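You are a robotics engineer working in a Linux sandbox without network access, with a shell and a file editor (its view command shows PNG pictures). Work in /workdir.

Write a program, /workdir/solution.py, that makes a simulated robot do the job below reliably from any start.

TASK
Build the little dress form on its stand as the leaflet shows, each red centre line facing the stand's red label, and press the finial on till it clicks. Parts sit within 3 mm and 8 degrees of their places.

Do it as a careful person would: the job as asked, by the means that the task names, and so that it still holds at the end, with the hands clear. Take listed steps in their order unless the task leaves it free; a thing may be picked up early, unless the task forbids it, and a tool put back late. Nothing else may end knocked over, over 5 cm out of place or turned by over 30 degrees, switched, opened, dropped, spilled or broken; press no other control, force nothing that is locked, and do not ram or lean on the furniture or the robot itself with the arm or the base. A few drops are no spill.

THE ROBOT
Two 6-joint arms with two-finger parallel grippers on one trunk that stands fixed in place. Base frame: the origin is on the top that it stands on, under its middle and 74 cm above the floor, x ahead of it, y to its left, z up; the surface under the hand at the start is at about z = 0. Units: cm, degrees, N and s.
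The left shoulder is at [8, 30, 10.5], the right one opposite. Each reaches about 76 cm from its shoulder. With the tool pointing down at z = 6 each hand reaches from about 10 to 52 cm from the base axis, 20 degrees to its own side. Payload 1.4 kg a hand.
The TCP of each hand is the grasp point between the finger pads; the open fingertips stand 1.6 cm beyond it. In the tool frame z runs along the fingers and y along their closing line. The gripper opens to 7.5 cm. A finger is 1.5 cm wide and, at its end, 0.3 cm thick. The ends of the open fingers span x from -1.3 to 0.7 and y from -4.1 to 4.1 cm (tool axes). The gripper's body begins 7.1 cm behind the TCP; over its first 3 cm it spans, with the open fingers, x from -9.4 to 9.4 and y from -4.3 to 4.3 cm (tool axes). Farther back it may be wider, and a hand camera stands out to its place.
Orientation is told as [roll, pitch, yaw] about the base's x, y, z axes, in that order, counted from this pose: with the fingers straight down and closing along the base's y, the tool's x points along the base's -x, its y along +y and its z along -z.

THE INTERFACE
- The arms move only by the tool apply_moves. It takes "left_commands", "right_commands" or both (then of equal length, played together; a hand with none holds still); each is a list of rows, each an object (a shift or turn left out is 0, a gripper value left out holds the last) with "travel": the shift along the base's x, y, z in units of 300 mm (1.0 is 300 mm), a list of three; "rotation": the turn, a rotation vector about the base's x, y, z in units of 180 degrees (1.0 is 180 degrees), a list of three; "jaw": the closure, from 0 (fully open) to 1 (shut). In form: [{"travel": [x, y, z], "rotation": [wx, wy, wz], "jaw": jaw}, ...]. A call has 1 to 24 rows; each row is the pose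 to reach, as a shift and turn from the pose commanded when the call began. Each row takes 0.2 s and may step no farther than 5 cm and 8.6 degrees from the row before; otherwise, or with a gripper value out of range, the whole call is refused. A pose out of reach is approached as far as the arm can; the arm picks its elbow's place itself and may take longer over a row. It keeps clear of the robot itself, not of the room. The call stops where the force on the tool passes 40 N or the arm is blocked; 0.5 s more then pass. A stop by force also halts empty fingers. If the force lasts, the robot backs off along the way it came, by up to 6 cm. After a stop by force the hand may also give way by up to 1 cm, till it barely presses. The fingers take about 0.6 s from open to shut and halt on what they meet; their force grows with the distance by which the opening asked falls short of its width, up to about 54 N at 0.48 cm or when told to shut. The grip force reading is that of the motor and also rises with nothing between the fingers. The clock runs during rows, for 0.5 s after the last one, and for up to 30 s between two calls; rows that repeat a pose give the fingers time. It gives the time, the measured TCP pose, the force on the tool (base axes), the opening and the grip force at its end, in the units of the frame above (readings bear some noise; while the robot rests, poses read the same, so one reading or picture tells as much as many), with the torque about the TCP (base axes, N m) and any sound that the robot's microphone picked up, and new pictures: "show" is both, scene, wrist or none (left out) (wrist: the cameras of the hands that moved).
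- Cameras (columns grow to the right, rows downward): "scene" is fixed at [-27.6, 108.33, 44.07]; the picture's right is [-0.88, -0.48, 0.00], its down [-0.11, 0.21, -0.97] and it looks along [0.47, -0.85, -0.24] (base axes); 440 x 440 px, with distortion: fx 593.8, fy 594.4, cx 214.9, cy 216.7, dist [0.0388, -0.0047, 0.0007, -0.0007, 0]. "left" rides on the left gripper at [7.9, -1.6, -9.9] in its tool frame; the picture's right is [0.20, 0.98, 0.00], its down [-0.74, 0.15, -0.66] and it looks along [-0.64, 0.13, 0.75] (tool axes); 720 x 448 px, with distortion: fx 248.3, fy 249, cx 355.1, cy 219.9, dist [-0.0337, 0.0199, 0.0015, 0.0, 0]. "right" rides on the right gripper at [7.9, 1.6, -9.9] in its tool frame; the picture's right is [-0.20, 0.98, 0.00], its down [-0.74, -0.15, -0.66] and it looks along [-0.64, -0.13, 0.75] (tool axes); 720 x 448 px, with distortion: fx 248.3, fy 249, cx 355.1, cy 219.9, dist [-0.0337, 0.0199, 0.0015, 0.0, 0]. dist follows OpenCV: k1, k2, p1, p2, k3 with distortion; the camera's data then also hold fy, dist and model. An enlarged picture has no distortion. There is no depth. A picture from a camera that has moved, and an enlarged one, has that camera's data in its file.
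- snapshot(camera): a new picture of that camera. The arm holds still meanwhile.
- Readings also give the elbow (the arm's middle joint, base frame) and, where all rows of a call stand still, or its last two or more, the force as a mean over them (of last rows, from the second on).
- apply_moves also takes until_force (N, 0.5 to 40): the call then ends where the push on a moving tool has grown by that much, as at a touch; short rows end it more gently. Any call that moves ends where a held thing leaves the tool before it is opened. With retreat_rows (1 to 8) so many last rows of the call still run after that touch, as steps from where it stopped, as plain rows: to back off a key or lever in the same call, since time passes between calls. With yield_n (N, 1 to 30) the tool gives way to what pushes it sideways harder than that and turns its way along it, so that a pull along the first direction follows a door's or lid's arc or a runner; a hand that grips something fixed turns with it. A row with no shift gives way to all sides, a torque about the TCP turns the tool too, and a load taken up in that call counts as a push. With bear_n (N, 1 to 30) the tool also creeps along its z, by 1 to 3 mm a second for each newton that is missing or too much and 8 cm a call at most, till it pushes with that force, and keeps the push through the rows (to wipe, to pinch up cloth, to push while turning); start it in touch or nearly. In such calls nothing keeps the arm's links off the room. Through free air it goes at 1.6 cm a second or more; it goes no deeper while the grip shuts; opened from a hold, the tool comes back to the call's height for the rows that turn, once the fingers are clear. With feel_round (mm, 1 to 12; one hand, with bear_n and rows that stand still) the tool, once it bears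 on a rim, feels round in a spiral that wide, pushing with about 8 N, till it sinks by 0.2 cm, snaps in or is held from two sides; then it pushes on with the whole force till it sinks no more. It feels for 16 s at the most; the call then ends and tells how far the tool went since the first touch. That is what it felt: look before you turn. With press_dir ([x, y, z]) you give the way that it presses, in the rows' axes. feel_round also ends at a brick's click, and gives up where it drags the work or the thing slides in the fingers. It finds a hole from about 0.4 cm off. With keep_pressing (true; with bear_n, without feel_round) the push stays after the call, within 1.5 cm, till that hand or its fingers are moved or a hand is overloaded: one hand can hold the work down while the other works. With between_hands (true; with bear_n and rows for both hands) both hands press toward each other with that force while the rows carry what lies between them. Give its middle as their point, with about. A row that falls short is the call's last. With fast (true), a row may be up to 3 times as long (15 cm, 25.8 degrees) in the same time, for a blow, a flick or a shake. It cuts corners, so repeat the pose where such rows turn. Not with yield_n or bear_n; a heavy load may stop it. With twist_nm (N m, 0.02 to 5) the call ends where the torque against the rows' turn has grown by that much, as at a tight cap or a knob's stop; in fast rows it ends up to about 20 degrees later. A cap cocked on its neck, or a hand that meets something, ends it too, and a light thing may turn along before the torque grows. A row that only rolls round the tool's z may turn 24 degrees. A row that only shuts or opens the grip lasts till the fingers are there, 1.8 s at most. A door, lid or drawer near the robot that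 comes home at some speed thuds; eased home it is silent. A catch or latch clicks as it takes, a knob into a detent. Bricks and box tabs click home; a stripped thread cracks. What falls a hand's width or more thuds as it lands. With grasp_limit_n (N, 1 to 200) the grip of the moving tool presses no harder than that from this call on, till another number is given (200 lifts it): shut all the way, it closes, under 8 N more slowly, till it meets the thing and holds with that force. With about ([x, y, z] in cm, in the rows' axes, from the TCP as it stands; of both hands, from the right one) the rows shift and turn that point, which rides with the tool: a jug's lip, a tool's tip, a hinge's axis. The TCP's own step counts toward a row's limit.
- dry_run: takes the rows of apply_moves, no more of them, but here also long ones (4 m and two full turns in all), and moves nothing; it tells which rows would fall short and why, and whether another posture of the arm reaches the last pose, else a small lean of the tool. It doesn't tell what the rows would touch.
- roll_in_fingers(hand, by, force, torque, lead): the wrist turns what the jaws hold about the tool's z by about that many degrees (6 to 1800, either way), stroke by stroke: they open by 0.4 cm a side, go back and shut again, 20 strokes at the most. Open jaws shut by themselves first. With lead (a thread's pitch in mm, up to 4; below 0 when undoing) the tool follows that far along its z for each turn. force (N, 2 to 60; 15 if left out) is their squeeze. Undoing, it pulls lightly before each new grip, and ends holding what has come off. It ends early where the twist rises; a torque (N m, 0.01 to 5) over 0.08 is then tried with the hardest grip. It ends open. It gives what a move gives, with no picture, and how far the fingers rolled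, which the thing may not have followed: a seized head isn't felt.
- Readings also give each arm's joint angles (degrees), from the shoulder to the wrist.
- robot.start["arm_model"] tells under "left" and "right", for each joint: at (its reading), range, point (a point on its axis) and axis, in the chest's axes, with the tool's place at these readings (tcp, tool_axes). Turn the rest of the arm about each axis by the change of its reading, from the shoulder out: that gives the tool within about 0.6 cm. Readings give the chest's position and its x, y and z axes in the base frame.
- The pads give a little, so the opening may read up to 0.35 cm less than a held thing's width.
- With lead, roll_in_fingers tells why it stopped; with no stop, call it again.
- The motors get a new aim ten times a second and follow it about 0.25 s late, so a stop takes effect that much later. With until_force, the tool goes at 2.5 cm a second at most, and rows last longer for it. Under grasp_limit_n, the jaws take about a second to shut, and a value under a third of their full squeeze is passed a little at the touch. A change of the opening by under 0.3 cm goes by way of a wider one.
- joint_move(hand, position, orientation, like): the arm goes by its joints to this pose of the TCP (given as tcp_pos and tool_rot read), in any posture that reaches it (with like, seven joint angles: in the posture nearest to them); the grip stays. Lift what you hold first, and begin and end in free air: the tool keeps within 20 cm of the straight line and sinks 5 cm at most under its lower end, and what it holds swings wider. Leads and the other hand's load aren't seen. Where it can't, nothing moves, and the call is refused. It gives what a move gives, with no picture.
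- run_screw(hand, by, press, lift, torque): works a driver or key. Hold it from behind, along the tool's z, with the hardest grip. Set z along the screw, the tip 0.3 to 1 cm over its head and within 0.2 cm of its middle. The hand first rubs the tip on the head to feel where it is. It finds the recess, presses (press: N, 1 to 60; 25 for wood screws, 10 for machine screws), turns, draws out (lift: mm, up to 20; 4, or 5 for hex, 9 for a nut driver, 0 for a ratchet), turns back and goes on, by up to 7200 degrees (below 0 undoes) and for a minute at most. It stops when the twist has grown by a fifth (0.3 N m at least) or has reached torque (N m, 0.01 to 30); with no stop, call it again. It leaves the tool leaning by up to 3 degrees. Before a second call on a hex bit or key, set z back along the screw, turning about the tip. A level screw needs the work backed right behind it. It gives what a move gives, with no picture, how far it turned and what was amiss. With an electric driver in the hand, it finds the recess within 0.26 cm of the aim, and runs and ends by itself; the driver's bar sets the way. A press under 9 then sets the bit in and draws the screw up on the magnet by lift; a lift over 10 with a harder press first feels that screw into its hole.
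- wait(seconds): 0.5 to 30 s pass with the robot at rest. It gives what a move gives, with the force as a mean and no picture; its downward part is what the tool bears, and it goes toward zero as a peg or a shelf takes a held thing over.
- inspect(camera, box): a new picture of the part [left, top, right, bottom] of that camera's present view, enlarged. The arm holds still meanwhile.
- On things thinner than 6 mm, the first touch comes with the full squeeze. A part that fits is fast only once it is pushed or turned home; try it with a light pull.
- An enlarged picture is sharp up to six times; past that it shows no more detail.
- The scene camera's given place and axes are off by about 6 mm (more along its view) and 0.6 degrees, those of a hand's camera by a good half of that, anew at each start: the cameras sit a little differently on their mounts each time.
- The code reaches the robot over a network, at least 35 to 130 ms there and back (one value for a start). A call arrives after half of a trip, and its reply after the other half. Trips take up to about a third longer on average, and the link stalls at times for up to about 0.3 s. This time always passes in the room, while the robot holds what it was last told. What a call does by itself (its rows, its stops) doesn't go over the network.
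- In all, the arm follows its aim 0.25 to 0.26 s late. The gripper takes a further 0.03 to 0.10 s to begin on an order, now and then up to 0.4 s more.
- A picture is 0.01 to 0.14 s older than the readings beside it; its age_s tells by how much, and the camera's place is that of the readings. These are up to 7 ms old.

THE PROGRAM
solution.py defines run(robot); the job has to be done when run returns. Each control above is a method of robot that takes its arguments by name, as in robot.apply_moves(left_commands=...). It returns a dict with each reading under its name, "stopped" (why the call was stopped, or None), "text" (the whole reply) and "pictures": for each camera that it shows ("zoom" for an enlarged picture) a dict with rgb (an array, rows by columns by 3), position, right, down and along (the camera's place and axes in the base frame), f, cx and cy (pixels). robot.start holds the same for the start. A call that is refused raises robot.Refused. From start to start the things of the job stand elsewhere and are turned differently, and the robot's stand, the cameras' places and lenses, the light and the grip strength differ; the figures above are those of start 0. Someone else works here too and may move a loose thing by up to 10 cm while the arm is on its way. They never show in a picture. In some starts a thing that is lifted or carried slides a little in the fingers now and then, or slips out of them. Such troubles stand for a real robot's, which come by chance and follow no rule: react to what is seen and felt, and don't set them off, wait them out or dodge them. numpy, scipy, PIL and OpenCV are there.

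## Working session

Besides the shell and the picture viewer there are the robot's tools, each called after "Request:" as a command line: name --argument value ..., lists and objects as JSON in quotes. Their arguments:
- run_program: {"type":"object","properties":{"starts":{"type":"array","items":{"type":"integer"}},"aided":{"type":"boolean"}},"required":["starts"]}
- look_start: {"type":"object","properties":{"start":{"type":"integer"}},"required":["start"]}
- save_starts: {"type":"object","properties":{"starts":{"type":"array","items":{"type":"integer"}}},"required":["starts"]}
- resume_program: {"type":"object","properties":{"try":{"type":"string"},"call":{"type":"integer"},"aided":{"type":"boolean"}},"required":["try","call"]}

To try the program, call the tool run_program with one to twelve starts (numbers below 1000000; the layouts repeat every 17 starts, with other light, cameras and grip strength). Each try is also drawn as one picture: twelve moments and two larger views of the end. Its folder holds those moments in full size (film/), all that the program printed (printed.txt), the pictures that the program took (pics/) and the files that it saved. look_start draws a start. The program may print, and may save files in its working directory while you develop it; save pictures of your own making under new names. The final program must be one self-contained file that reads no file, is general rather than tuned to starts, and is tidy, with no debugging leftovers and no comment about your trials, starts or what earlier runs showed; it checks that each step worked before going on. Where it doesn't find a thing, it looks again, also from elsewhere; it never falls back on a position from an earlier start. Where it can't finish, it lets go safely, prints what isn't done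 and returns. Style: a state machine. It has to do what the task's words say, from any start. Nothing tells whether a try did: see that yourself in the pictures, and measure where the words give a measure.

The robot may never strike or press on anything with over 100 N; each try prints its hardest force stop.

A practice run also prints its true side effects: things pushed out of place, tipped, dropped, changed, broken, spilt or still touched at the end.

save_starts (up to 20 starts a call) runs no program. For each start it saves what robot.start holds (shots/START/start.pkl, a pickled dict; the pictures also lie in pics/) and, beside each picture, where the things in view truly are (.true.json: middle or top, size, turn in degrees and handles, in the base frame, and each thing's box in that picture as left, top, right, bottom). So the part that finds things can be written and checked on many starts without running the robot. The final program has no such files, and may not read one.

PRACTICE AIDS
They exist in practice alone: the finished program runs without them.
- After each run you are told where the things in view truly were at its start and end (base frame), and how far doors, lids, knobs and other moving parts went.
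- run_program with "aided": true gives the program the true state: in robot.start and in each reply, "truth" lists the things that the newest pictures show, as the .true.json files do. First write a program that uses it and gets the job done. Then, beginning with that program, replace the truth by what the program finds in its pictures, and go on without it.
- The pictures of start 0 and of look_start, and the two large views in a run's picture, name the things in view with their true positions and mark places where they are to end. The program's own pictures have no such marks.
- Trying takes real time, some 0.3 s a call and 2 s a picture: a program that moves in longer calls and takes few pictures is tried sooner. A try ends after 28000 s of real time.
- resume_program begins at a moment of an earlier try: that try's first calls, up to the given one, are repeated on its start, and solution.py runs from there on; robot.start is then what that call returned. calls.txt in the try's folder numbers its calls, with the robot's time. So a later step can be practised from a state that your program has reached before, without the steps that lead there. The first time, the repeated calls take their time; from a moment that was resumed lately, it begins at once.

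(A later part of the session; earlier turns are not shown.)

```bash
cd /workdir; ls; wc -l src/*.py xlib.py; tail -60 off1.txt; ps aux | grep python | head
```

```text
dev.py
e1.py
e2.py
e3.py
e4.py
e5.py
e6.py
e7.py
fake.py
fitshape.py
g006.pkl
grid.py
init.json
kin.py
lay.py
lib0.py
lib1.py
mk.sh
mont.py
off1.txt
pics
runs
shapes.json
shapes_dev.py
shots
solution.py
src
src_bak1
src_bak2
start0
t1.py
t10.py
t11.py
t12.py
t13.py
t14.py
t15.py
t16.py
t17.py
t18.py
t19.py
t2.py
t20.py
t21.py
t22.py
t23.py
t24.py
t25.py
t26.py
t3.py
t4.py
t5.py
t6.py
t7.py
t8.py
t9.py
v
viz.py
xlib.py
   235 src/a_geom.py
   203 src/b_view.py
   200 src/c_shape.py
    85 src/d_parts.py
   169 src/e_fit.py
   189 src/f_room.py
   242 src/g_rig.py
   262 src/h_plan.py
    86 src/i_scout.py
   214 src/j_find.py
   158 src/k_eyes.py
   414 src/l_job.py
    85 xlib.py
  2542 total
   second arm -inf right grip yaw 180 tilt 0 w 2.7 stage [ 21.6 -22.    0.6] yaw 120.0 lean 0.0 444.2
   second arm -inf right grip yaw 180 tilt 0 w 2.7 stage [ 21.6 -22.    0.6] yaw 120.0 lean 0.0 444.6
   second arm -inf right grip yaw 180 tilt 0 w 2.7 stage [ 21.6 -22.    0.6] yaw 120.0 lean 0.0 445.0
   second arm -inf right grip yaw 180 tilt 0 w 2.7 stage [ 21.6 -22.    0.6] yaw 120.0 lean 0.0 445.4
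   second arm -inf right grip yaw 180 tilt 0 w 2.7 stage [ 21.6 -22.    0.6] yaw 120.0 lean 0.0 445.7
   second arm -inf right grip yaw 180 tilt 0 w 2.7 stage [ 21.6 -22.    0.6] yaw 120.0 lean 0.0 446.1
   second arm -inf right grip yaw 180 tilt 0 w 2.7 stage [ 21.6 -22.    0.6] yaw 120.0 lean 0.0 446.5
   second arm -inf right grip yaw 180 tilt 0 w 2.7 stage [ 21.6 -22.    0.6] yaw 120.0 lean 0.0 446.9
   second arm -inf right grip yaw 180 tilt 0 w 2.7 stage [ 21.6 -22.    0.6] yaw 120.0 lean 0.0 447.3
   second arm -inf right grip yaw 180 tilt 0 w 2.7 stage [ 21.6 -22.    0.6] yaw 120.0 lean 0.0 447.7
   second arm -inf right grip yaw 180 tilt 0 w 2.7 stage [ 21.6 -22.    0.6] yaw 120.0 lean 0.0 448.0
   second arm -inf right grip yaw 180 tilt 0 w 2.7 stage [ 21.6 -22.    0.6] yaw 120.0 lean 0.0 448.4
   second arm -inf right grip yaw 180 tilt 0 w 2.7 stage [ 21.6 -22.    0.6] yaw 120.0 lean 0.0 448.8
   second arm -inf right grip yaw 180 tilt 0 w 2.7 stage [ 21.6 -22.    0.6] yaw 120.0 lean 0.0 449.2
   second arm -inf right grip yaw 180 tilt 0 w 2.7 stage [ 21.6 -22.    0.6] yaw 120.0 lean 0.0 449.6
   second arm -inf right grip yaw 180 tilt 0 w 2.7 stage [ 21.6 -22.    0.6] yaw 120.0 lean 0.0 450.0
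   second arm -inf right grip yaw 180 tilt 0 w 2.7 stage [ 21.6 -22.    0.6] yaw 120.0 lean 0.0 450.3
   second arm -inf right grip yaw 180 tilt 0 w 2.7 stage [ 21.6 -22.    0.6] yaw 120.0 lean 0.0 450.7
   second arm -inf right grip yaw 180 tilt 0 w 2.7 stage [ 21.6 -22.    0.6] yaw 120.0 lean 0.0 451.1
   second arm -inf right grip yaw 180 tilt 0 w 2.7 stage [ 21.6 -22.    0.6] yaw 120.0 lean 0.0 451.5
   second arm -inf right grip yaw 180 tilt 0 w 2.7 stage [ 21.6 -22.    0.6] yaw 120.0 lean 0.0 451.9
   second arm -inf right grip yaw 180 tilt 0 w 2.7 stage [ 21.6 -22.    0.6] yaw 120.0 lean 0.0 452.3
   second arm -inf right grip yaw 180 tilt 0 w 2.7 stage [ 21.6 -22.    0.6] yaw 120.0 lean 0.0 452.7
   second arm -inf right grip yaw 180 tilt 0 w 2.7 stage [ 21.6 -22.    0.6] yaw 120.0 lean 0.0 453.1
   second arm -inf right grip yaw 180 tilt 0 w 2.7 stage [ 21.6 -22.    0.6] yaw 120.0 lean 0.0 453.5
   second arm -inf right grip yaw 180 tilt 0 w 2.7 stage [ 21.6 -22.    0.6] yaw 120.0 lean 0.0 453.9
   second arm -inf right grip yaw 180 tilt 0 w 2.7 stage [ 21.6 -22.    0.6] yaw 120.0 lean 0.0 454.3
   second arm -inf right grip yaw 180 tilt 0 w 2.7 stage [ 21.6 -22.    0.6] yaw 120.0 lean 0.0 454.6
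   second arm -inf right grip yaw 180 tilt 0 w 2.7 stage [ 21.6 -22.    0.6] yaw 120.0 lean 0.0 455.0
   second arm -inf right grip yaw 180 tilt 0 w 2.7 stage [ 21.6 -22.    0.6] yaw 120.0 lean 0.0 455.5
   second arm -inf right grip yaw 180 tilt 0 w 2.7 stage [ 21.6 -22.    0.6] yaw 120.0 lean 0.0 455.9
   second arm -inf right grip yaw 180 tilt 0 w 2.7 stage [ 21.6 -22.    0.6] yaw 120.0 lean 0.0 456.2
   second arm -inf right grip yaw 180 tilt 0 w 2.7 stage [ 21.6 -22.    0.6] yaw 120.0 lean 0.0 456.6
   second arm -inf right grip yaw 180 tilt 0 w 2.7 stage [ 21.6 -22.    0.6] yaw 120.0 lean 0.0 457.0
Not done: cage, hip, waist, bust, first arm, second arm, neck, plate, finial not in place (there is no way for the left arm).
   legs 71 clock 1012 calls 984 cpu 87
--- layout 13
   first arm -inf left grip yaw 180 tilt 15 w 2.7 stage [26.6 18.   0.6] yaw -120.0 lean 0.0 457.6
   second arm -inf left grip yaw 0 tilt 25 w 2.7 stage [26.6 28.   0.6] yaw 60.0 lean 0.0 458.2
   neck -inf right grip yaw 180 tilt 0 w 2.6 stage [ 36.6 -22.    0.6] yaw -120.0 lean 0.0 459.1
   plate -inf right grip yaw 75 tilt 10 w 3.0 stage [ 46.6 -17.    0.6] yaw 0.0 lean 0.0 459.6
   pole 4 left grip yaw 90 tilt 20 w 0.9 FINAL [31.6  -2.    1.99] yaw 180.0 lean 0.0 460.1
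   cage 4 left grip yaw 180 tilt 20 w 5.4 FINAL [31.6  -2.    6.59] yaw 90.0 lean 0.0 461.5
   hip 4 right grip yaw 90 tilt 30 w 2.4 FINAL [31.6  -2.    9.57] yaw -90.0 lean 0.0 470.4
   waist 4 left grip yaw 180 tilt 10 w 1.2 stage [21.6 13.   0.6] yaw -120.0 lean 0.0 471.8
   waist 99 right grip yaw 180 tilt 35 w 1.2 FINAL [31.6 -2.  15.2] yaw -90.0 lean 0.0 472.5
   bust 4 left grip yaw 90 tilt 60 w 1.3 FINAL [31.6  -2.   18.42] yaw -90.0 lean 0.0 474.3
   first arm 4 right grip yaw 180 tilt 50 w 2.7 FINAL [31.6  -8.37 17.79] yaw -90.0 lean 0.0 476.0
   second arm 4 left grip yaw 180 tilt 5 w 2.7 stage [31.6 28.   0.6] yaw 180.0 lean 0.0 484.9
   second arm 99 left grip yaw 180 tilt 45 w 2.7 FINAL [31.6   4.37 17.79] yaw 90.0 lean 0.0 486.4
   neck 4 right grip yaw 135 tilt 40 w 2.7 FINAL [31.6  -2.   25.67] yaw -90.0 lean 0.0 488.3
   plate 4 right grip yaw 15 tilt 45 w 3.0 FINAL [31.6  -2.   28.08] yaw 30.0 lean 0.0 490.8
   finial 4 right grip yaw 75 tilt 45 w 2.2 FINAL [31.6  -2.   28.88] yaw -30.0 lean 0.0 493.8
The form is built and the finial has clicked.
   legs 17 clock 507 calls 339 cpu 39
--- layout 14
   invented finial
   neck -inf right grip yaw 105 tilt 25 w 2.6 stage [ 26.6 -22.    0.6] yaw -100.0 lean 0.0 497.3
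   plate -inf left grip yaw 15 tilt 5 w 3.0 stage [31.6 23.   0.6] yaw 0.0 lean 0.0 497.7
   pole 4 left grip yaw 90 tilt 15 w 0.9 FINAL [31.6   3.    1.99] yaw 180.0 lean 0.0 498.3
agent     4409  0.0  0.0   4320  2600 ?        S    15:33   0:00 grep python
```

```bash
cd /workdir; cat src/a_geom.py src/b_view.py src/c_shape.py src/d_parts.py
```

```text
"""Builds the little dress form on its stand.

Lengths are in cm and angles in degrees unless a name says otherwise; a pose is a 4 x 4 matrix.
The readings of the arms are some degrees off, so every hand camera is located on the grid of the
project board, the arms are calibrated from that, and parts are measured by fitting their outlines.
"""
import collections
import copy
import enum
import functools
import itertools

import cv2
import numpy as np
from scipy import ndimage
from scipy.sparse.csgraph import dijkstra
from scipy.spatial import ConvexHull
from scipy.spatial.distance import cdist
from scipy.spatial.transform import Rotation

# ---------------------------------------------------------------- poses

EX, EY, EZ = np.eye(3)
HANDS = ('left', 'right')
SIDE = {'left': 1, 'right': -1}
OTHER = {'left': 'right', 'right': 'left'}
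FINGERS_DOWN = np.diag([-1.0, 1.0, -1.0])


def spin(w):
    """Rotation matrix of a rotation vector in radians."""
    return cv2.Rodrigues(np.asarray(w, float))[0]


def spin_vector(R):
    return Rotation.from_matrix(R).as_rotvec()


def rx(a):
    return spin(np.radians(a) * EX)


def ry(a):
    return spin(np.radians(a) * EY)


def rz(a):
    return spin(np.radians(a) * EZ)


def pose(p=(0, 0, 0), R=None):
    T = np.eye(4)
    T[:3, 3] = p
    if R is not None:
        T[:3, :3] = R
    return T


def inverse(T):
    return pose(-T[:3, :3].T @ T[:3, 3], T[:3, :3].T)


def carry(T, points):
    return np.asarray(points, float) @ T[:3, :3].T + T[:3, 3]


def shifted(T, d):
    return pose(T[:3, 3] + d, T[:3, :3])


def lifted(T, height):
    raised = T.copy()
    raised[..., 2, 3] += height
    return raised


def nudged(T, d):
    """The pose turned about its own origin by d[:3] (radians) and shifted by d[3:], in base axes."""
    return pose(T[:3, 3] + d[3:], spin(d[:3]) @ T[:3, :3])


def difference(A, B):
    """The nudge that takes pose B to pose A."""
    return np.r_[spin_vector(A[:3, :3] @ B[:3, :3].T), A[:3, 3] - B[:3, 3]]


def apart(A, B):
    """Distance and angle between two poses."""
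    d = difference(A, B)
    return np.linalg.norm(d[3:]), np.degrees(np.linalg.norm(d[:3]))


def unit(v):
    return v / np.maximum(np.linalg.norm(v, axis=-1, keepdims=True), 1e-12)


def wrap(a):
    return (a + 180) % 360 - 180


def yaw_of(T):
    return np.degrees(np.arctan2(T[1, 0] - T[0, 1], T[0, 0] + T[1, 1]))


def lean_of(T):
    return np.degrees(np.arccos(np.clip(T[2, 2], -1, 1)))


def aim(heading, tilt):
    """Tool axes: closing line level, fingers swung from straight down towards the heading."""
    return rz(heading) @ ry(-tilt) @ FINGERS_DOWN


def turn_between(a, b):
    axis = np.cross(a, b)
    return spin(unit(axis) * np.arctan2(np.linalg.norm(axis), a @ b))


# ---------------------------------------------------------------- the arms' kinematics

JOINT_LOW = np.array([-148.0, -88, 2, -88, 2, -118])
JOINT_HIGH = np.array([173.0, 118, 175, 88, 178, 118])
UPPER_ARM, FOREARM, FOREARM_KINK, WRIST, HAND, HAND_OFFSET = 26.4, 25.22, 13.76, 7.54, 16.48, 4.4
TURRET = np.array([6.0, 30.0, 10.5])


def forward(hand, q):
    """The tool's pose, and the places of shoulder, elbow, wrist, knuckle and wrist motor."""
    side = SIDE[hand]
    R = rz(-side * q[0])
    fore, tip = np.radians([q[1] + q[2] - FOREARM_KINK, q[1]])
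    shoulder = TURRET * [1, side, 1] + 2 * R[:, 0]
    elbow = shoulder + UPPER_ARM * R @ [np.sin(tip), 0, np.cos(tip)]
    wrist = elbow + FOREARM * R @ [np.sin(fore), 0, np.cos(fore)]
    R = R @ ry(q[1] + q[2] + q[3] - 180)
    knuckle = wrist - WRIST * R[:, 2]
    joints = np.array([shoulder, elbow, wrist, knuckle, knuckle + 5 * R[:, 0]])
    R = R @ rx(side * (q[4] - 90)) @ rz(side * q[5])
    return pose(knuckle - R @ [HAND_OFFSET, 0, HAND], R @ FINGERS_DOWN), joints


def joints_for(hand, T, stretch=0.96):
    """Joint angles for one tool pose or a stack of them; NaN where the arm is too short."""
    side = SIDE[hand]
    W = T[..., :3, 3] - HAND_OFFSET * T[..., :3, 0] - HAND * T[..., :3, 2] - TURRET * [1, side, 1]
    turn = np.arctan2(W[..., 1], W[..., 0])
    c, s = np.cos(turn)[..., None], np.sin(turn)[..., None]
    M = T[..., :3, :3] * np.diag(FINGERS_DOWN)
    out, across, up = c * M[..., 0, :] + s * M[..., 1, :], c * M[..., 1, :] - s * M[..., 0, :], M[..., 2, :]
    pitch = np.arctan2(out[..., 2], up[..., 2])
    r = np.hypot(W[..., 0], W[..., 1]) - 2 + WRIST * np.sin(pitch)
    z = W[..., 2] + WRIST * np.cos(pitch)
    cosine = (r * r + z * z - UPPER_ARM ** 2 - FOREARM ** 2) / (2 * UPPER_ARM * FOREARM)
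    bend = np.arccos(np.where(np.abs(cosine) < stretch, np.clip(cosine, -1, 1), np.nan))
    lift = np.arctan2(r, z) - np.arctan2(FOREARM * np.sin(bend), UPPER_ARM + FOREARM * np.cos(bend))
    q = np.stack([-side * turn, lift, bend, pitch - lift - bend, -side * np.arcsin(np.clip(across[..., 2], -1, 1)),
                  side * np.arctan2(across[..., 0], across[..., 1])], -1)
    return np.degrees(q) + [0, 0, FOREARM_KINK, 180 - FOREARM_KINK, 90, 0]


def joint_room(q):
    """Degrees left to the nearest joint stop."""
    return np.nan_to_num(np.minimum(q - JOINT_LOW, JOINT_HIGH - q).min(-1), nan=-99.0)


class ArmModel:
    """Maps motor readings to the true poses of camera and fingers; learns from located pictures."""
    SPREAD = np.r_[[2.5] * 6, [0.4] * 4, [2.0, 2.0, 0.5], [1.0, 1.0, 2.0], [0.35] * 3, [0.8, 0.8, 1.5]]
    REST = np.array([0.0, 10, 80, 65])
    NOISE = np.r_[np.radians([0.1] * 3), [0.045] * 3]

    def __init__(self, hand, mount):
        self.hand = hand
        self.mount = mount
        self.eye = mount
        self.foot = TURRET * [1, SIDE[hand], 0]
        self.errors = np.zeros(len(self.SPREAD))
        self.covariance = np.diag(self.SPREAD ** 2)
        self.sightings = []

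    def camera(self, q, errors=None):
        e = self.errors if errors is None else errors
        bent = q + e[:6]
        bent[1:5] += e[6:10] * np.radians(q[1:5] - np.r_[self.REST[1:], 90])
        T = forward(self.hand, bent)[0] @ pose(e[16:19], spin(np.radians(e[19:22]))) @ self.mount
        return pose(self.foot + e[10:13], spin(np.radians(e[13:16]))) @ shifted(T, -self.foot)

    def tool(self, q):
        return self.camera(q) @ inverse(self.eye)

    def joints(self, T):
        """Motor angles that truly bring the fingers to T."""
        read = T
        for _ in range(3):
            q = joints_for(self.hand, read)
            if np.isnan(q).any():
                return q
            read = read @ inverse(self.tool(q)) @ T
        return joints_for(self.hand, read)

    def slopes(self, q):
        T = self.camera(q)
        return np.array([difference(self.camera(q, self.errors + step), T)
                         for step in np.eye(len(self.errors)) * 1e-3]).T / 1e-3

    def doubt(self, q):
        """Covariance of the predicted camera pose."""
        J = self.slopes(q)
        return J @ self.covariance @ J.T + np.diag(self.NOISE ** 2)

    def learn(self, q, T, covariance):
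        weight = np.linalg.inv(covariance + np.diag(self.NOISE ** 2))
        self.sightings.append([q, T, weight, self.slopes(q)])
        early = len(self.sightings) < 8
        for _ in range(2 if early else 1):
            H = np.diag(self.SPREAD ** -2.0)
            g = -H @ self.errors
            for sighting in self.sightings:
                if early:
                    sighting[3] = self.slopes(sighting[0])
                at, seen, W, J = sighting
                r = difference(seen, self.camera(at))
                W = W if early else W / max(1, r @ W @ r / 15)
                H += J.T @ W @ J
                g += J.T @ W @ r
            self.covariance = np.linalg.inv(H)
            self.errors = self.errors + self.covariance @ g

    def rebase(self, T):
        """Takes what was learnt over into a frame that differs a little by T."""
        self.errors[10:13] = carry(T, self.foot + self.errors[10:13]) - self.foot
        self.errors[15] += yaw_of(T)
        for sighting in self.sightings:
            sighting[1] = T @ sighting[1]


# ---------------------------------------------------------------- pictures and the board's grid

BOARD_TOP = 0.6
BOARD_HALF = np.array([19.0, 34.0])
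GRID = 2.0


class Lens:
    """One picture with its projection."""

    def __init__(self, picture):
        self.rgb = picture['rgb']
        self.f = np.array([picture['f'], picture.get('fy', picture['f'])])
        self.centre = np.array([picture['cx'], picture['cy']])
        self.distortion = picture.get('dist')
        self.size = np.array(self.rgb.shape[1::-1])
        self.blurred = {}

    def pixels(self, C):
        xy = C[..., :2] / np.maximum(C[..., 2:], 1e-3)
        if self.distortion is not None:
            k1, k2, p1, p2, k3 = self.distortion
            x, y = xy[..., 0], xy[..., 1]
            r2 = np.minimum(x * x + y * y, 3.5)
            g = 1 + r2 * (k1 + r2 * (k2 + r2 * k3))
            xy = xy * g[..., None] + np.stack([2 * p1 * x * y + p2 * (r2 + 2 * np.minimum(x * x, 4)),
                                               p1 * (r2 + 2 * np.minimum(y * y, 4)) + 2 * p2 * x * y], -1)
        return xy * self.f + self.centre

    def rays(self, uv):
        C = np.c_[(uv - self.centre) / self.f, np.ones(len(uv))]
        if self.distortion is not None:
            for _ in range(7):
                C[:, :2] += 0.85 * (uv - self.pixels(C)) / self.f
        return C

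    def shows(self, uv, border=2):
        return ((uv >= border) & (uv <= self.size - 1 - border)).all(-1)

    def tones(self, sigma):
        """The smoothed logarithm of the colours."""
        if sigma not in self.blurred:
            if len(self.blurred) > 2:
                self.blurred.clear()
            self.blurred[sigma] = np.log(cv2.GaussianBlur(self.rgb.astype('f4'), (0, 0), sigma) + 12)
        return self.blurred[sigma]


def stated_pose(picture):
    u, _, v = np.linalg.svd(np.c_[picture['right'], picture['down'], picture['along']])
    return pose(picture['position'], u @ v)


def sample(image, uv):
    flat = uv.reshape(-1, 1, 2).astype('f4')
    pieces = [cv2.remap(image, flat[i:i + 30000], None, cv2.INTER_LINEAR, borderMode=cv2.BORDER_REPLICATE)
              for i in range(0, len(flat), 30000)]
    return np.concatenate(pieces or [np.zeros(0)]).reshape(uv.shape[:-1] + image.shape[2:])


def blueness(lens):
    tones = lens.tones(1.0)
    return tones[..., 2] - tones[..., 0]


def crest_points(lens, strength, angle, where):
    """Rays through the crest of a response, and normals of the planes that hold its lines."""
    y, x = np.nonzero(where)
    uv = np.c_[x, y].astype(float)
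    n = np.c_[np.cos(angle[y, x]), np.sin(angle[y, x])]
    middle, before, after = strength[y, x], sample(strength, uv - n), sample(strength, uv + n)
    crest = (middle >= before) & (middle > after)
    offset = np.clip(0.5 * (before - after) / np.minimum(before + after - 2 * middle, -1e-9), -0.6, 0.6)
    uv, n = (uv + n * offset[:, None])[crest], n[crest]
    C = lens.rays(uv)
    return C, unit(np.cross(C, lens.rays(uv + n[:, ::-1] * [-1, 1])))


def board_marks(lens):
    """Points on the grid's lines and on the border of the blue."""
    blue = cv2.erode((blueness(lens) > 0.2).astype('u1'), np.ones((7, 7), 'u1'))
    inside = blue > 0
    if inside.sum() < 500:
        return None
    rgb = lens.rgb.astype('f4')
    grey = cv2.GaussianBlur(np.log(rgb[..., 0] + rgb[..., 1] + 10), (0, 0), 1.0)
    xx, yy, xy = (cv2.Sobel(grey, cv2.CV_32F, *order) / 4 for order in ((2, 0), (0, 2), (1, 1)))
    spread = np.hypot((xx - yy) / 2, xy)
    ridge = spread - (xx + yy) / 2
    weight = np.maximum(ridge, 0) * inside
    a, b, m = (cv2.GaussianBlur(part * weight, (0, 0), 2.5) for part in ((yy - xx) / 2, -xy, spread))
    least = max(0.004, 3 * np.median(np.abs(xx + yy)[inside]))
    lines = crest_points(lens, ridge, np.arctan2(b, a) / 2, inside & (ridge > least) & (np.hypot(a, b) > 0.6 * m))
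    red = cv2.GaussianBlur(rgb[..., 0], (0, 0), 0.9)
    gx, gy = cv2.Sobel(red, cv2.CV_32F, 1, 0) / 8, cv2.Sobel(red, cv2.CV_32F, 0, 1) / 8
    angle = np.arctan2(cv2.GaussianBlur(2 * gx * gy, (0, 0), 2), cv2.GaussianBlur(gx * gx - gy * gy, (0, 0), 2)) / 2
    steep = np.hypot(gx, gy)
    border = (cv2.dilate(blue, np.ones((11, 11), 'u1')) > 0) & ~inside & (steep > 5)
    return lines, crest_points(lens, steep, angle, border)


def ground_points(C, T, z=BOARD_TOP):
    D = C @ T[:3, :3].T
    return T[:3, 3] + D * ((z - T[2, 3]) / np.minimum(D[:, 2], -1e-3))[:, None]


class GridFit:
    """Locates a camera on the board's grid; poses here are in the board's own frame."""
    CORNER = GRID - BOARD_HALF

    def __init__(self, lens, marks, guess, slack):
        (C, N), self.border = marks
        keep = (np.abs(ground_points(C, guess)[:, :2]) < BOARD_HALF + slack).all(1)
        along = np.abs(N @ guess[:3, :3].T)[:, :2]
        keep &= along.min(1) < 0.25
        self.C, self.axis = C[keep], along[keep].argmax(1)
        self.rows = np.arange(len(self.C))
        self.f = lens.f[0]
        self.guess = guess

    def misses(self, T):
        """Pixels from each mark to the nearest grid line, and their slopes."""
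        corner = self.CORNER[self.axis]
        line = corner + GRID * np.round((ground_points(self.C, T)[self.rows, self.axis] - corner) / GRID)
        to_line = np.zeros((len(line), 3))
        to_line[self.rows, self.axis] = line - T[self.axis, 3]
        to_line[:, 2] = BOARD_TOP - T[2, 3]
        direction = np.eye(3)[1 - self.axis]
        M, D = np.cross(to_line, direction), self.C @ T[:3, :3].T
        scale = self.f / np.linalg.norm((M @ T[:3, :3])[:, :2], axis=1)
        return (M * D).sum(1) * scale, np.c_[np.cross(D, M), np.cross(D, direction)] * scale[:, None]

    def refine(self, T, widths=(2.5, 2, 1.5, 1, 1, 0.7, 0.5, 0.5, 0.5)):
        for width in widths:
            e, J = self.misses(T)
            w = 1 / (1 + (e / width) ** 2) ** 2
            H = (J.T * w) @ J + np.diag([10, 10, 10, 0.1, 0.1, 0.1])
            T = nudged(T, -np.linalg.solve(H, (J.T * w) @ e))
        return T, np.linalg.inv(H), np.mean(np.abs(e) < 0.6)

    def search(self, turn, rise, count=4):
        """Poses near the guess under which the marks fall into step with the grid."""
        thin = slice(None, None, max(1, len(self.C) // 500))
        C, axis = self.C[thin], self.axis[thin]
        heights = self.guess[2, 3] - BOARD_TOP + np.arange(-rise, rise + 0.01, 0.2)
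        angles = np.radians(np.arange(-turn, turn + 0.01, 1.0))
        found = []
        for w in itertools.product(angles, repeat=3):
            if np.linalg.norm(w) > np.radians(turn) + 1e-6:
                continue
            R = spin(w) @ self.guess[:3, :3]
            D = C @ R.T
            slope = (D[np.arange(len(D)), axis] / np.maximum(-D[:, 2], 0.01)).astype('f4')
            phase = (2 * np.pi / GRID * heights).astype('f4')[:, None] * slope
            groups = np.c_[axis == 0, axis == 1].astype('f4')
            sums = np.cos(phase) @ groups + 1j * (np.sin(phase) @ groups)
< truncated lines 393-447 >
...b, a)) / STEP)))
    return np.array(a, float) + np.outer((np.arange(n) + 0.5) / n, np.subtract(b, a))


class Creases:
    """Sharp edges: points, tangents and the normals of the two faces that meet there."""

    def __init__(self, points, tangents, first, second, paint):
        self.points, self.paint = points, paint
        self.tangents, self.first, self.second = (np.broadcast_to(v, points.shape) for v in (tangents, first, second))

    def outline(self, eye):
        ray = unit(self.points - eye)
        a, b = -(self.first * ray).sum(1), -(self.second * ray).sum(1)
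        seen = np.maximum(a, b) > 0.06
        N = unit(np.cross(self.tangents[seen], ray[seen]))
        N *= np.where((N * (self.first + self.second)[seen]).sum(1) < 0, -1, 1)[:, None]
        return self.points[seen], N, np.minimum(a, b)[seen] < 0.06


def joined(creases):
    return Creases(*(np.concatenate([getattr(c, name) for c in creases])
                     for name in ('points', 'tangents', 'first', 'second')), creases[0].paint)


class Block:
    """A convex solid."""

    def __init__(self, corners, paint, drawn=None):
        corners = np.array(corners, float)
        hull = ConvexHull(corners)
        self.planes = np.unique(hull.equations.round(5), axis=0)
        self.paint = paint
        creases, skin = [], [corners]
        for i, j in ((i, j) for i, near in enumerate(hull.neighbors) for j in near if i < j):
            a, b = corners[np.intersect1d(hull.simplices[i], hull.simplices[j])]
            points = along_line(a, b)
            skin.append(points[1::3])
            if hull.equations[i, :3] @ hull.equations[j, :3] < 0.9:
                points = points[drawn(points)] if drawn else points
                creases.append(Creases(points, unit(b - a), hull.equations[i, :3], hull.equations[j, :3], paint))
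        self.edges = [joined(creases)]
        self.skin = np.concatenate(skin)

    def hides(self, P, eye):
        height = P @ self.planes[:, :3].T + self.planes[:, 3] + 0.02
        rate = (eye - P) @ self.planes[:, :3].T
        t = -height / np.where(np.abs(rate) < 1e-9, 1e-9, rate)
        return np.where(rate < 0, t, 0).max(1).clip(0) < np.where(rate >= 0, t, 1).min(1).clip(None, 1)

    def gap(self, P):
        return (P @ self.planes[:, :3].T + self.planes[:, 3]).max(1)


def box(half_x, half_y, low, high, paint, x=0.0, y=0.0):
    return Block(list(itertools.product((x - half_x, x + half_x), (y - half_y, y + half_y), (low, high))), paint)


def opening(half_x, half_y, z, facing, paint, x=0.0):
    """The rim of a rectangular hole in a level face."""
    corners = np.array([[x - half_x, -half_y, z], [x + half_x, -half_y, z], [x + half_x, half_y, z], [x - half_x, half_y, z]])
    return joined([Creases(along_line(a, b), unit(b - a), facing * EZ, facing * EZ, paint)
                   for a, b in zip(corners, np.roll(corners, -1, 0))])


def oval(a, front, back, angles, power=2.0):
    c, s = np.cos(angles), np.sin(angles)
    return np.sign(c) * np.abs(c) ** (2 / power) * a, np.abs(s) ** (2 / power) * np.where(s < 0, -front, back)


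def ring(row, facing, paint, power=2.0, wall=True):
    """The edge of a level oval face or hole, given like a row of a loft."""
    z, a, front, back, x = row
    fine = np.c_[(*oval(a, front, back, np.linspace(0, 2 * np.pi, 721), power), np.zeros(721))] + [x, 0, z]
    length = np.r_[0, np.cumsum(np.linalg.norm(np.diff(fine, axis=0), axis=1))]
    marks = np.linspace(0, length[-1], max(16, int(length[-1] / STEP)), endpoint=False)
    points = np.stack([np.interp(marks, length, column) for column in fine.T], 1)
    tangents = unit(np.roll(points, -1, 0) - np.roll(points, 1, 0))
    return Creases(points, tangents, facing * EZ, np.cross(tangents, EZ) if wall else facing * EZ, paint)


def bore(radius, z, facing, paint):
    return ring((z, radius, radius, radius, 0), facing, paint, wall=False)


class Loft:
    """A solid through level ovals: rows of height, half width, depth to the front and to the back, and shift in x."""

    def __init__(self, rows, paint, power=2.0, rims=(True, True)):
        rows = np.array([list(row) + [0] * (5 - len(row)) for row in rows], float)
        self.rows, self.paint, self.power = rows, paint, power
        length = np.r_[0, np.cumsum(np.linalg.norm(np.diff(rows[:, :2], axis=0), axis=1))]
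        count = max(4, int(length[-1] / STEP))
        z = np.interp((np.arange(count) + 0.5) / count * length[-1], length, rows[:, 0])
        self.mesh = self.girth(z[:, None], int(np.clip(rows[:, 1:4].max() * 24, 32, 96)))[:, :-1]
        self.normals = unit(np.cross(np.roll(self.mesh, -1, 1) - np.roll(self.mesh, 1, 1), np.gradient(self.mesh, axis=0)))
        self.offsets = (self.mesh * self.normals).sum(-1)
        ends = [ring(rows[0], -1, paint, power), ring(rows[-1], 1, paint, power)]
        self.edges = [self] + [end for end, drawn in zip(ends, rims) if drawn]
        self.skin = np.concatenate([self.mesh[2::4, ::4].reshape(-1, 3)] + [end.points[::3] for end in ends])
        self.low, self.high = self.skin.min(0) - 0.05, self.skin.max(0) + 0.05

    def level(self, z):
        return [np.interp(z, self.rows[:, 0], column) for column in self.rows.T[1:]]

    def girth(self, z, count=48):
        a, front, back, x = self.level(z)
        u, v = oval(a, front, back, np.linspace(0, 2 * np.pi, count + 1), self.power)
        return np.stack([u + x, v, z + 0 * u], -1)

    def front_line(self):
        z = np.linspace(0.08, self.rows[-1, 0] - 0.08, 14)
        return np.c_[0 * z, -self.level(z)[1] - 0.03, z]

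    def outline(self, eye):
        facing = self.normals @ eye - self.offsets
        points, normals = [], []
        for axis in (0, 1):
            beyond = np.roll(facing, -1, axis)
            crossed = facing * beyond < 0
            if axis == 0:
                crossed[-1] = False
            t = (facing[crossed] / (facing - beyond)[crossed])[:, None]
            points.append(self.mesh[crossed] * (1 - t) + np.roll(self.mesh, -1, axis)[crossed] * t)
            normals.append(self.normals[crossed] * (1 - t) + np.roll(self.normals, -1, axis)[crossed] * t)
        points = np.concatenate(points)
        return points, unit(np.concatenate(normals)), np.ones(len(points), bool)

    def gap(self, P):
        z = P[..., 2]
        a, front, back, x = self.level(z)
        u, v, b = np.abs(P[..., 0] - x), np.abs(P[..., 1]), np.where(P[..., 1] < 0, front, back)
        level = ((u / a) ** self.power + (v / b) ** self.power) ** (1 / self.power) + 1e-6
        aside = np.maximum(np.hypot(u, v) * (1 - 1 / level), (level - 1) * np.minimum(a, b))
        return np.maximum(aside, np.maximum(self.rows[0, 0] - z, z - self.rows[-1, 0]))

    def hides(self, P, eye):
        D = eye - P
        D = np.where(np.abs(D) < 1e-9, 1e-9, D)
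        a, b = (self.low - P) / D, (self.high - P) / D
        enter, leave = np.minimum(a, b).max(1).clip(0), np.maximum(a, b).min(1).clip(None, 1)
        hidden = enter < leave
        t = enter[hidden, None] + (leave - enter)[hidden, None] * np.linspace(0.01, 0.99, 18) ** 1.4
        hidden[hidden] = (self.gap(P[hidden, None] + t[..., None] * D[hidden, None]) < -0.03).any(1)
        return hidden


class Wires:
    """Round rods along polylines, or with three half sizes for a radius, tapes."""

    def __init__(self, lines, radius, paint):
        pieces = [(a, b) for line in lines for a, b in zip(np.array(line, float), np.array(line, float)[1:])]
        points = [along_line(a, b)[::2] for a, b in pieces]
        self.tangents = np.concatenate([np.tile(unit(b - a), (len(p), 1)) for (a, b), p in zip(pieces, points)])
        self.points, self.radius, self.paint = np.concatenate(points), np.array(radius), paint

    def outline(self, eye):
        N = unit(np.cross(self.tangents, self.points - eye))
        N, points = np.r_[N, -N], np.r_[self.points, self.points]
        return points + self.radius * (np.sign(N) if self.radius.ndim else N), N, np.ones(len(N), bool)


class Shape:
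    """Solids that hide and collide, and further lines that only show."""

    def __init__(self, solids, lines=(), bulk=None):
        self.solids = list(solids)
        self.edges = [edge for solid in solids for edge in solid.edges] + list(lines)
        self.bulk = list(bulk or solids)
        self.skin = np.concatenate([solid.skin for solid in self.bulk])
        self.middle = (self.skin.min(0) + self.skin.max(0)) / 2
        self.radius = np.linalg.norm(self.skin - self.middle, axis=1).max()

    def hides(self, P, eye):
        hidden = np.zeros(len(P), bool)
        ray = unit(P - eye)
        near = np.linalg.norm(np.cross(self.middle - eye, ray), axis=1) < self.radius
        for solid in self.solids if near.any() else ():
            hidden[near] |= solid.hides(P[near], eye)
        return hidden

    def outline(self, eye):
        """Visible edge points, their normals across the line of sight, paint, and whether the shape ends there."""
        parts = [(*edge.outline(eye), edge.paint) for edge in self.edges]
        P, N, rim = (np.concatenate([part[i] for part in parts]) for i in range(3))
        paint = np.concatenate([np.full(len(part[0]), part[3]) for part in parts])
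        seen = ~self.hides(P, eye)
        return P[seen], N[seen], paint[seen], rim[seen]

    def gap(self, P):
        return np.min([solid.gap(P) for solid in self.bulk], 0)


# ---------------------------------------------------------------- the kit's parts
# A part's frame has its origin in the middle of its foot, x across its width and its front towards -y.

def turned(rows, paint, rims=(True, True)):
    return Loft([(z, r, r, r) for z, r in rows], paint, rims=rims)


def section(rows, band, tenon, socket, solids=(), lines=()):
    """A cloth section with its red centre line, its black tape, the tenon on top and the socket below."""
    body = Loft(rows, CLOTH, 2.43)
    marks = [Wires([body.front_line()], (0.095, 0.03, 0), RED), Wires([body.girth(band) * [1.005, 1.008, 1]], (0, 0, 0.085), BLACK),
             opening(*socket, 0, -1, CLOTH)]
    return Shape([body, box(*tenon, rows[-1][0], rows[-1][0] + 1.17, WOOD), *solids], marks + list(lines))


def neck_shape():
    body = Loft([(z, a, b, b) for z, a, b in
                 [(0, 1.65, 1.43), (0.29, 1.5, 1.4), (0.72, 1.42, 1.37), (1.45, 1.33, 1.33), (2.41, 1.31, 1.31)]], CLOTH)
    pin = turned([(2.41, 0.3), (3.71, 0.3), (3.87, 0.18)], METAL, (False, True))
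    return Shape([body, pin], [Wires([body.front_line()], (0.095, 0.03, 0), RED), opening(0.725, 0.475, 0, -1, CLOTH)])


def arm_shape():
    body = Loft([(z, a, b, b, x) for z, a, b, x in
                 [(0, 1.06, 1.15, 0.11), (2, 1.11, 1.22, 0.045), (3.5, 1.13, 1.275, 0), (5, 1.13, 1.335, -0.02),
                  (6, 1.13, 1.36, -0.05), (6.5, 1.03, 1.275, -0.17), (6.9, 0.81, 1.06, -0.33), (7.1, 0.54, 0.67, -0.5),
                  (7.2, 0.24, 0.25, -0.5)]], CLOTH, rims=(True, False))
    return Shape([body, box(0.465, 0.495, 5.84, 6.06, METAL, -1.365), box(0.13, 0.485, 4.63, 5.84, METAL, -1.7)])


def cage_shape():
    around = np.linspace(0, 2 * np.pi, 17)
    low, high = (np.c_[4.1 * np.cos(around), 2.55 * np.sin(around), np.full(17, z)] for z in (0.23, 2.8))
    wires = [Wires([low, high], 0.14, SHINY), Wires([(low[i], high[i]) for i in range(0, 16, 2)], 0.11, METAL),
             Wires([([0, 0, 2.78], high[i]) for i in range(0, 16, 4)], 0.13, SHINY)]
    holes = [opening(0.525, 0.525, 2.95, 1, METAL), opening(0.525, 0.525, 2.26, -1, METAL)]
    return Shape([box(1.105, 1.105, 2.26, 2.95, METAL)], wires + holes,
                 bulk=[Loft([(0.05, 4.25, 2.7, 2.7), (2.95, 4.25, 2.7, 2.7)], METAL)])


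SHAPES = {
    'stand': Shape([Loft([(0, 5.8, 4.62, 4.62), (0.73, 5.8, 4.65, 4.65), (1.3, 5.28, 4.08, 4.08)], DARK, 2.95, (True, False)),
                    box(0.985, 0.985, 1.3, 3.95, DARK)],
                   [opening(0.52, 0.52, 3.95, 1, DARK), box(2.26, 0.74, 1.31, 1.32, RED, 0, -3.21).edges[0]]),
    'holder': Shape([box(2, 2, 0, 2.17, WOOD)], [opening(0.6, 0.6, 2.17, 1, WOOD)]),
    'pole': Shape([box(0.473, 0.473, 0, 6.3, METAL), box(0.89, 0.89, 6.3, 6.78, METAL), box(0.473, 0.473, 6.78, 9.6, METAL)]),
    'cage': cage_shape(),
    'hip': section([(0, 4.31, 2.67, 2.75), (0.56, 4.43, 2.72, 2.88), (1.13, 4.49, 2.73, 2.98), (2.25, 4.49, 2.69, 3.04),
                    (2.81, 4.48, 2.67, 3.06), (3.38, 4.43, 2.62, 3.03), (3.94, 4.3, 2.57, 2.88), (4.5, 4.13, 2.53, 2.71),
                    (5.06, 3.9, 2.47, 2.53), (5.63, 3.66, 2.39, 2.36)], 2.21, (1.18, 0.575), (0.525, 0.525)),
    'waist': section([(0, 3.66, 2.39, 2.36), (0.55, 3.46, 2.33, 2.23), (1.06, 3.26, 2.26, 2.11), (1.61, 3.17, 2.22, 2.06),
                      (2.16, 3.21, 2.26, 2.09), (2.67, 3.3, 2.33, 2.15), (3.22, 3.41, 2.42, 2.21)],
                     1.61, (1.18, 0.575), (1.225, 0.625)),
    'bust': section([(0, 3.41, 2.41, 2.21), (0.73, 3.59, 2.7, 2.3), (1.45, 3.78, 3.0, 2.38), (2.03, 3.88, 3.23, 2.45),
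                     (2.61, 3.99, 3.36, 2.49), (3.19, 4.1, 3.31, 2.51), (3.77, 4.2, 3.03, 2.51), (4.35, 4.26, 2.77, 2.5),
                     (4.93, 4.31, 2.43, 2.39), (5.44, 4.34, 2.15, 2.27), (5.95, 4.02, 1.89, 2.05), (6.38, 3.36, 1.68, 1.81),
                     (6.82, 2.32, 1.5, 1.56), (7.25, 1.58, 1.38, 1.39)], 2.72, (0.67, 0.43), (1.225, 0.625),
                    [box(0.42, 0.793, 4.06, 5.205, METAL, x) for x in (-4.68, 4.68)],
                    [opening(0.192, 0.55, 5.205, 1, METAL, x) for x in (-4.67, 4.67)]),
    'arm': arm_shape(),
    'neck': neck_shape(),
    'plate': Shape([turned([(0, 1.505), (0.8, 1.505)], METAL)], [bore(0.415, 0, -1, METAL), bore(0.415, 0.8, 1, METAL)]),
    'finial': Shape([turned([(0, 0.9), (0.8, 0.905), (1.1, 0.65), (1.52, 1.06), (1.68, 1.16), (2.42, 1.145), (2.62, 0.99),
                             (3.02, 0.25)], WOOD, (True, False))], [bore(0.41, 0, -1, WOOD)]),
}

# Height, back edge, and the inner and outer face of a finger, in the tool's frame.
FINGER = [(1.6, -0.55, 0.0, 0.27), (-0.7, -2.6, 0.06, 0.69), (-3.3, -5.0, 0.25, 1.69), (-5.2, -9.8, 0.3, 2.6), (-6.4, -9.8, 0.3, 2.6)]
FINGER_FRONT = 0.6


def finger_blocks(gap, levels, swell=0.0):
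    def drawn(P):
        return (np.abs(P[:, 2:] - [level[0] for level in FINGER[1:]]) > 0.01).all(1)
    return [Block([(x, side * (gap / 2 + y), z + swell) for z, back, inner, outer in pair
                   for x in (back - swell, FINGER_FRONT + swell) for y in (inner - swell, outer + swell)], BLACK, drawn)
            for side in (-1, 1) for pair in zip(levels, levels[1:])]


@functools.lru_cache(maxsize=200)
def gripper_shape(hand, gap, swell=0.0, camera=True):
    body = [box(5.7, 5.4, -8.8, -6.2, BLACK, -4.2), box(4.2, 3.2, -12.5, -8.8, BLACK, -5.4), box(3.2, 3.2, -18, -12.5, BLACK, -4.4)]
    stalk = [box(5.7, 1.5, -13, -8.5, BLACK, 4.4, -1.6 * SIDE[hand])] if camera else []
    return Shape(finger_blocks(gap, FINGER, swell) + body + stalk)
```

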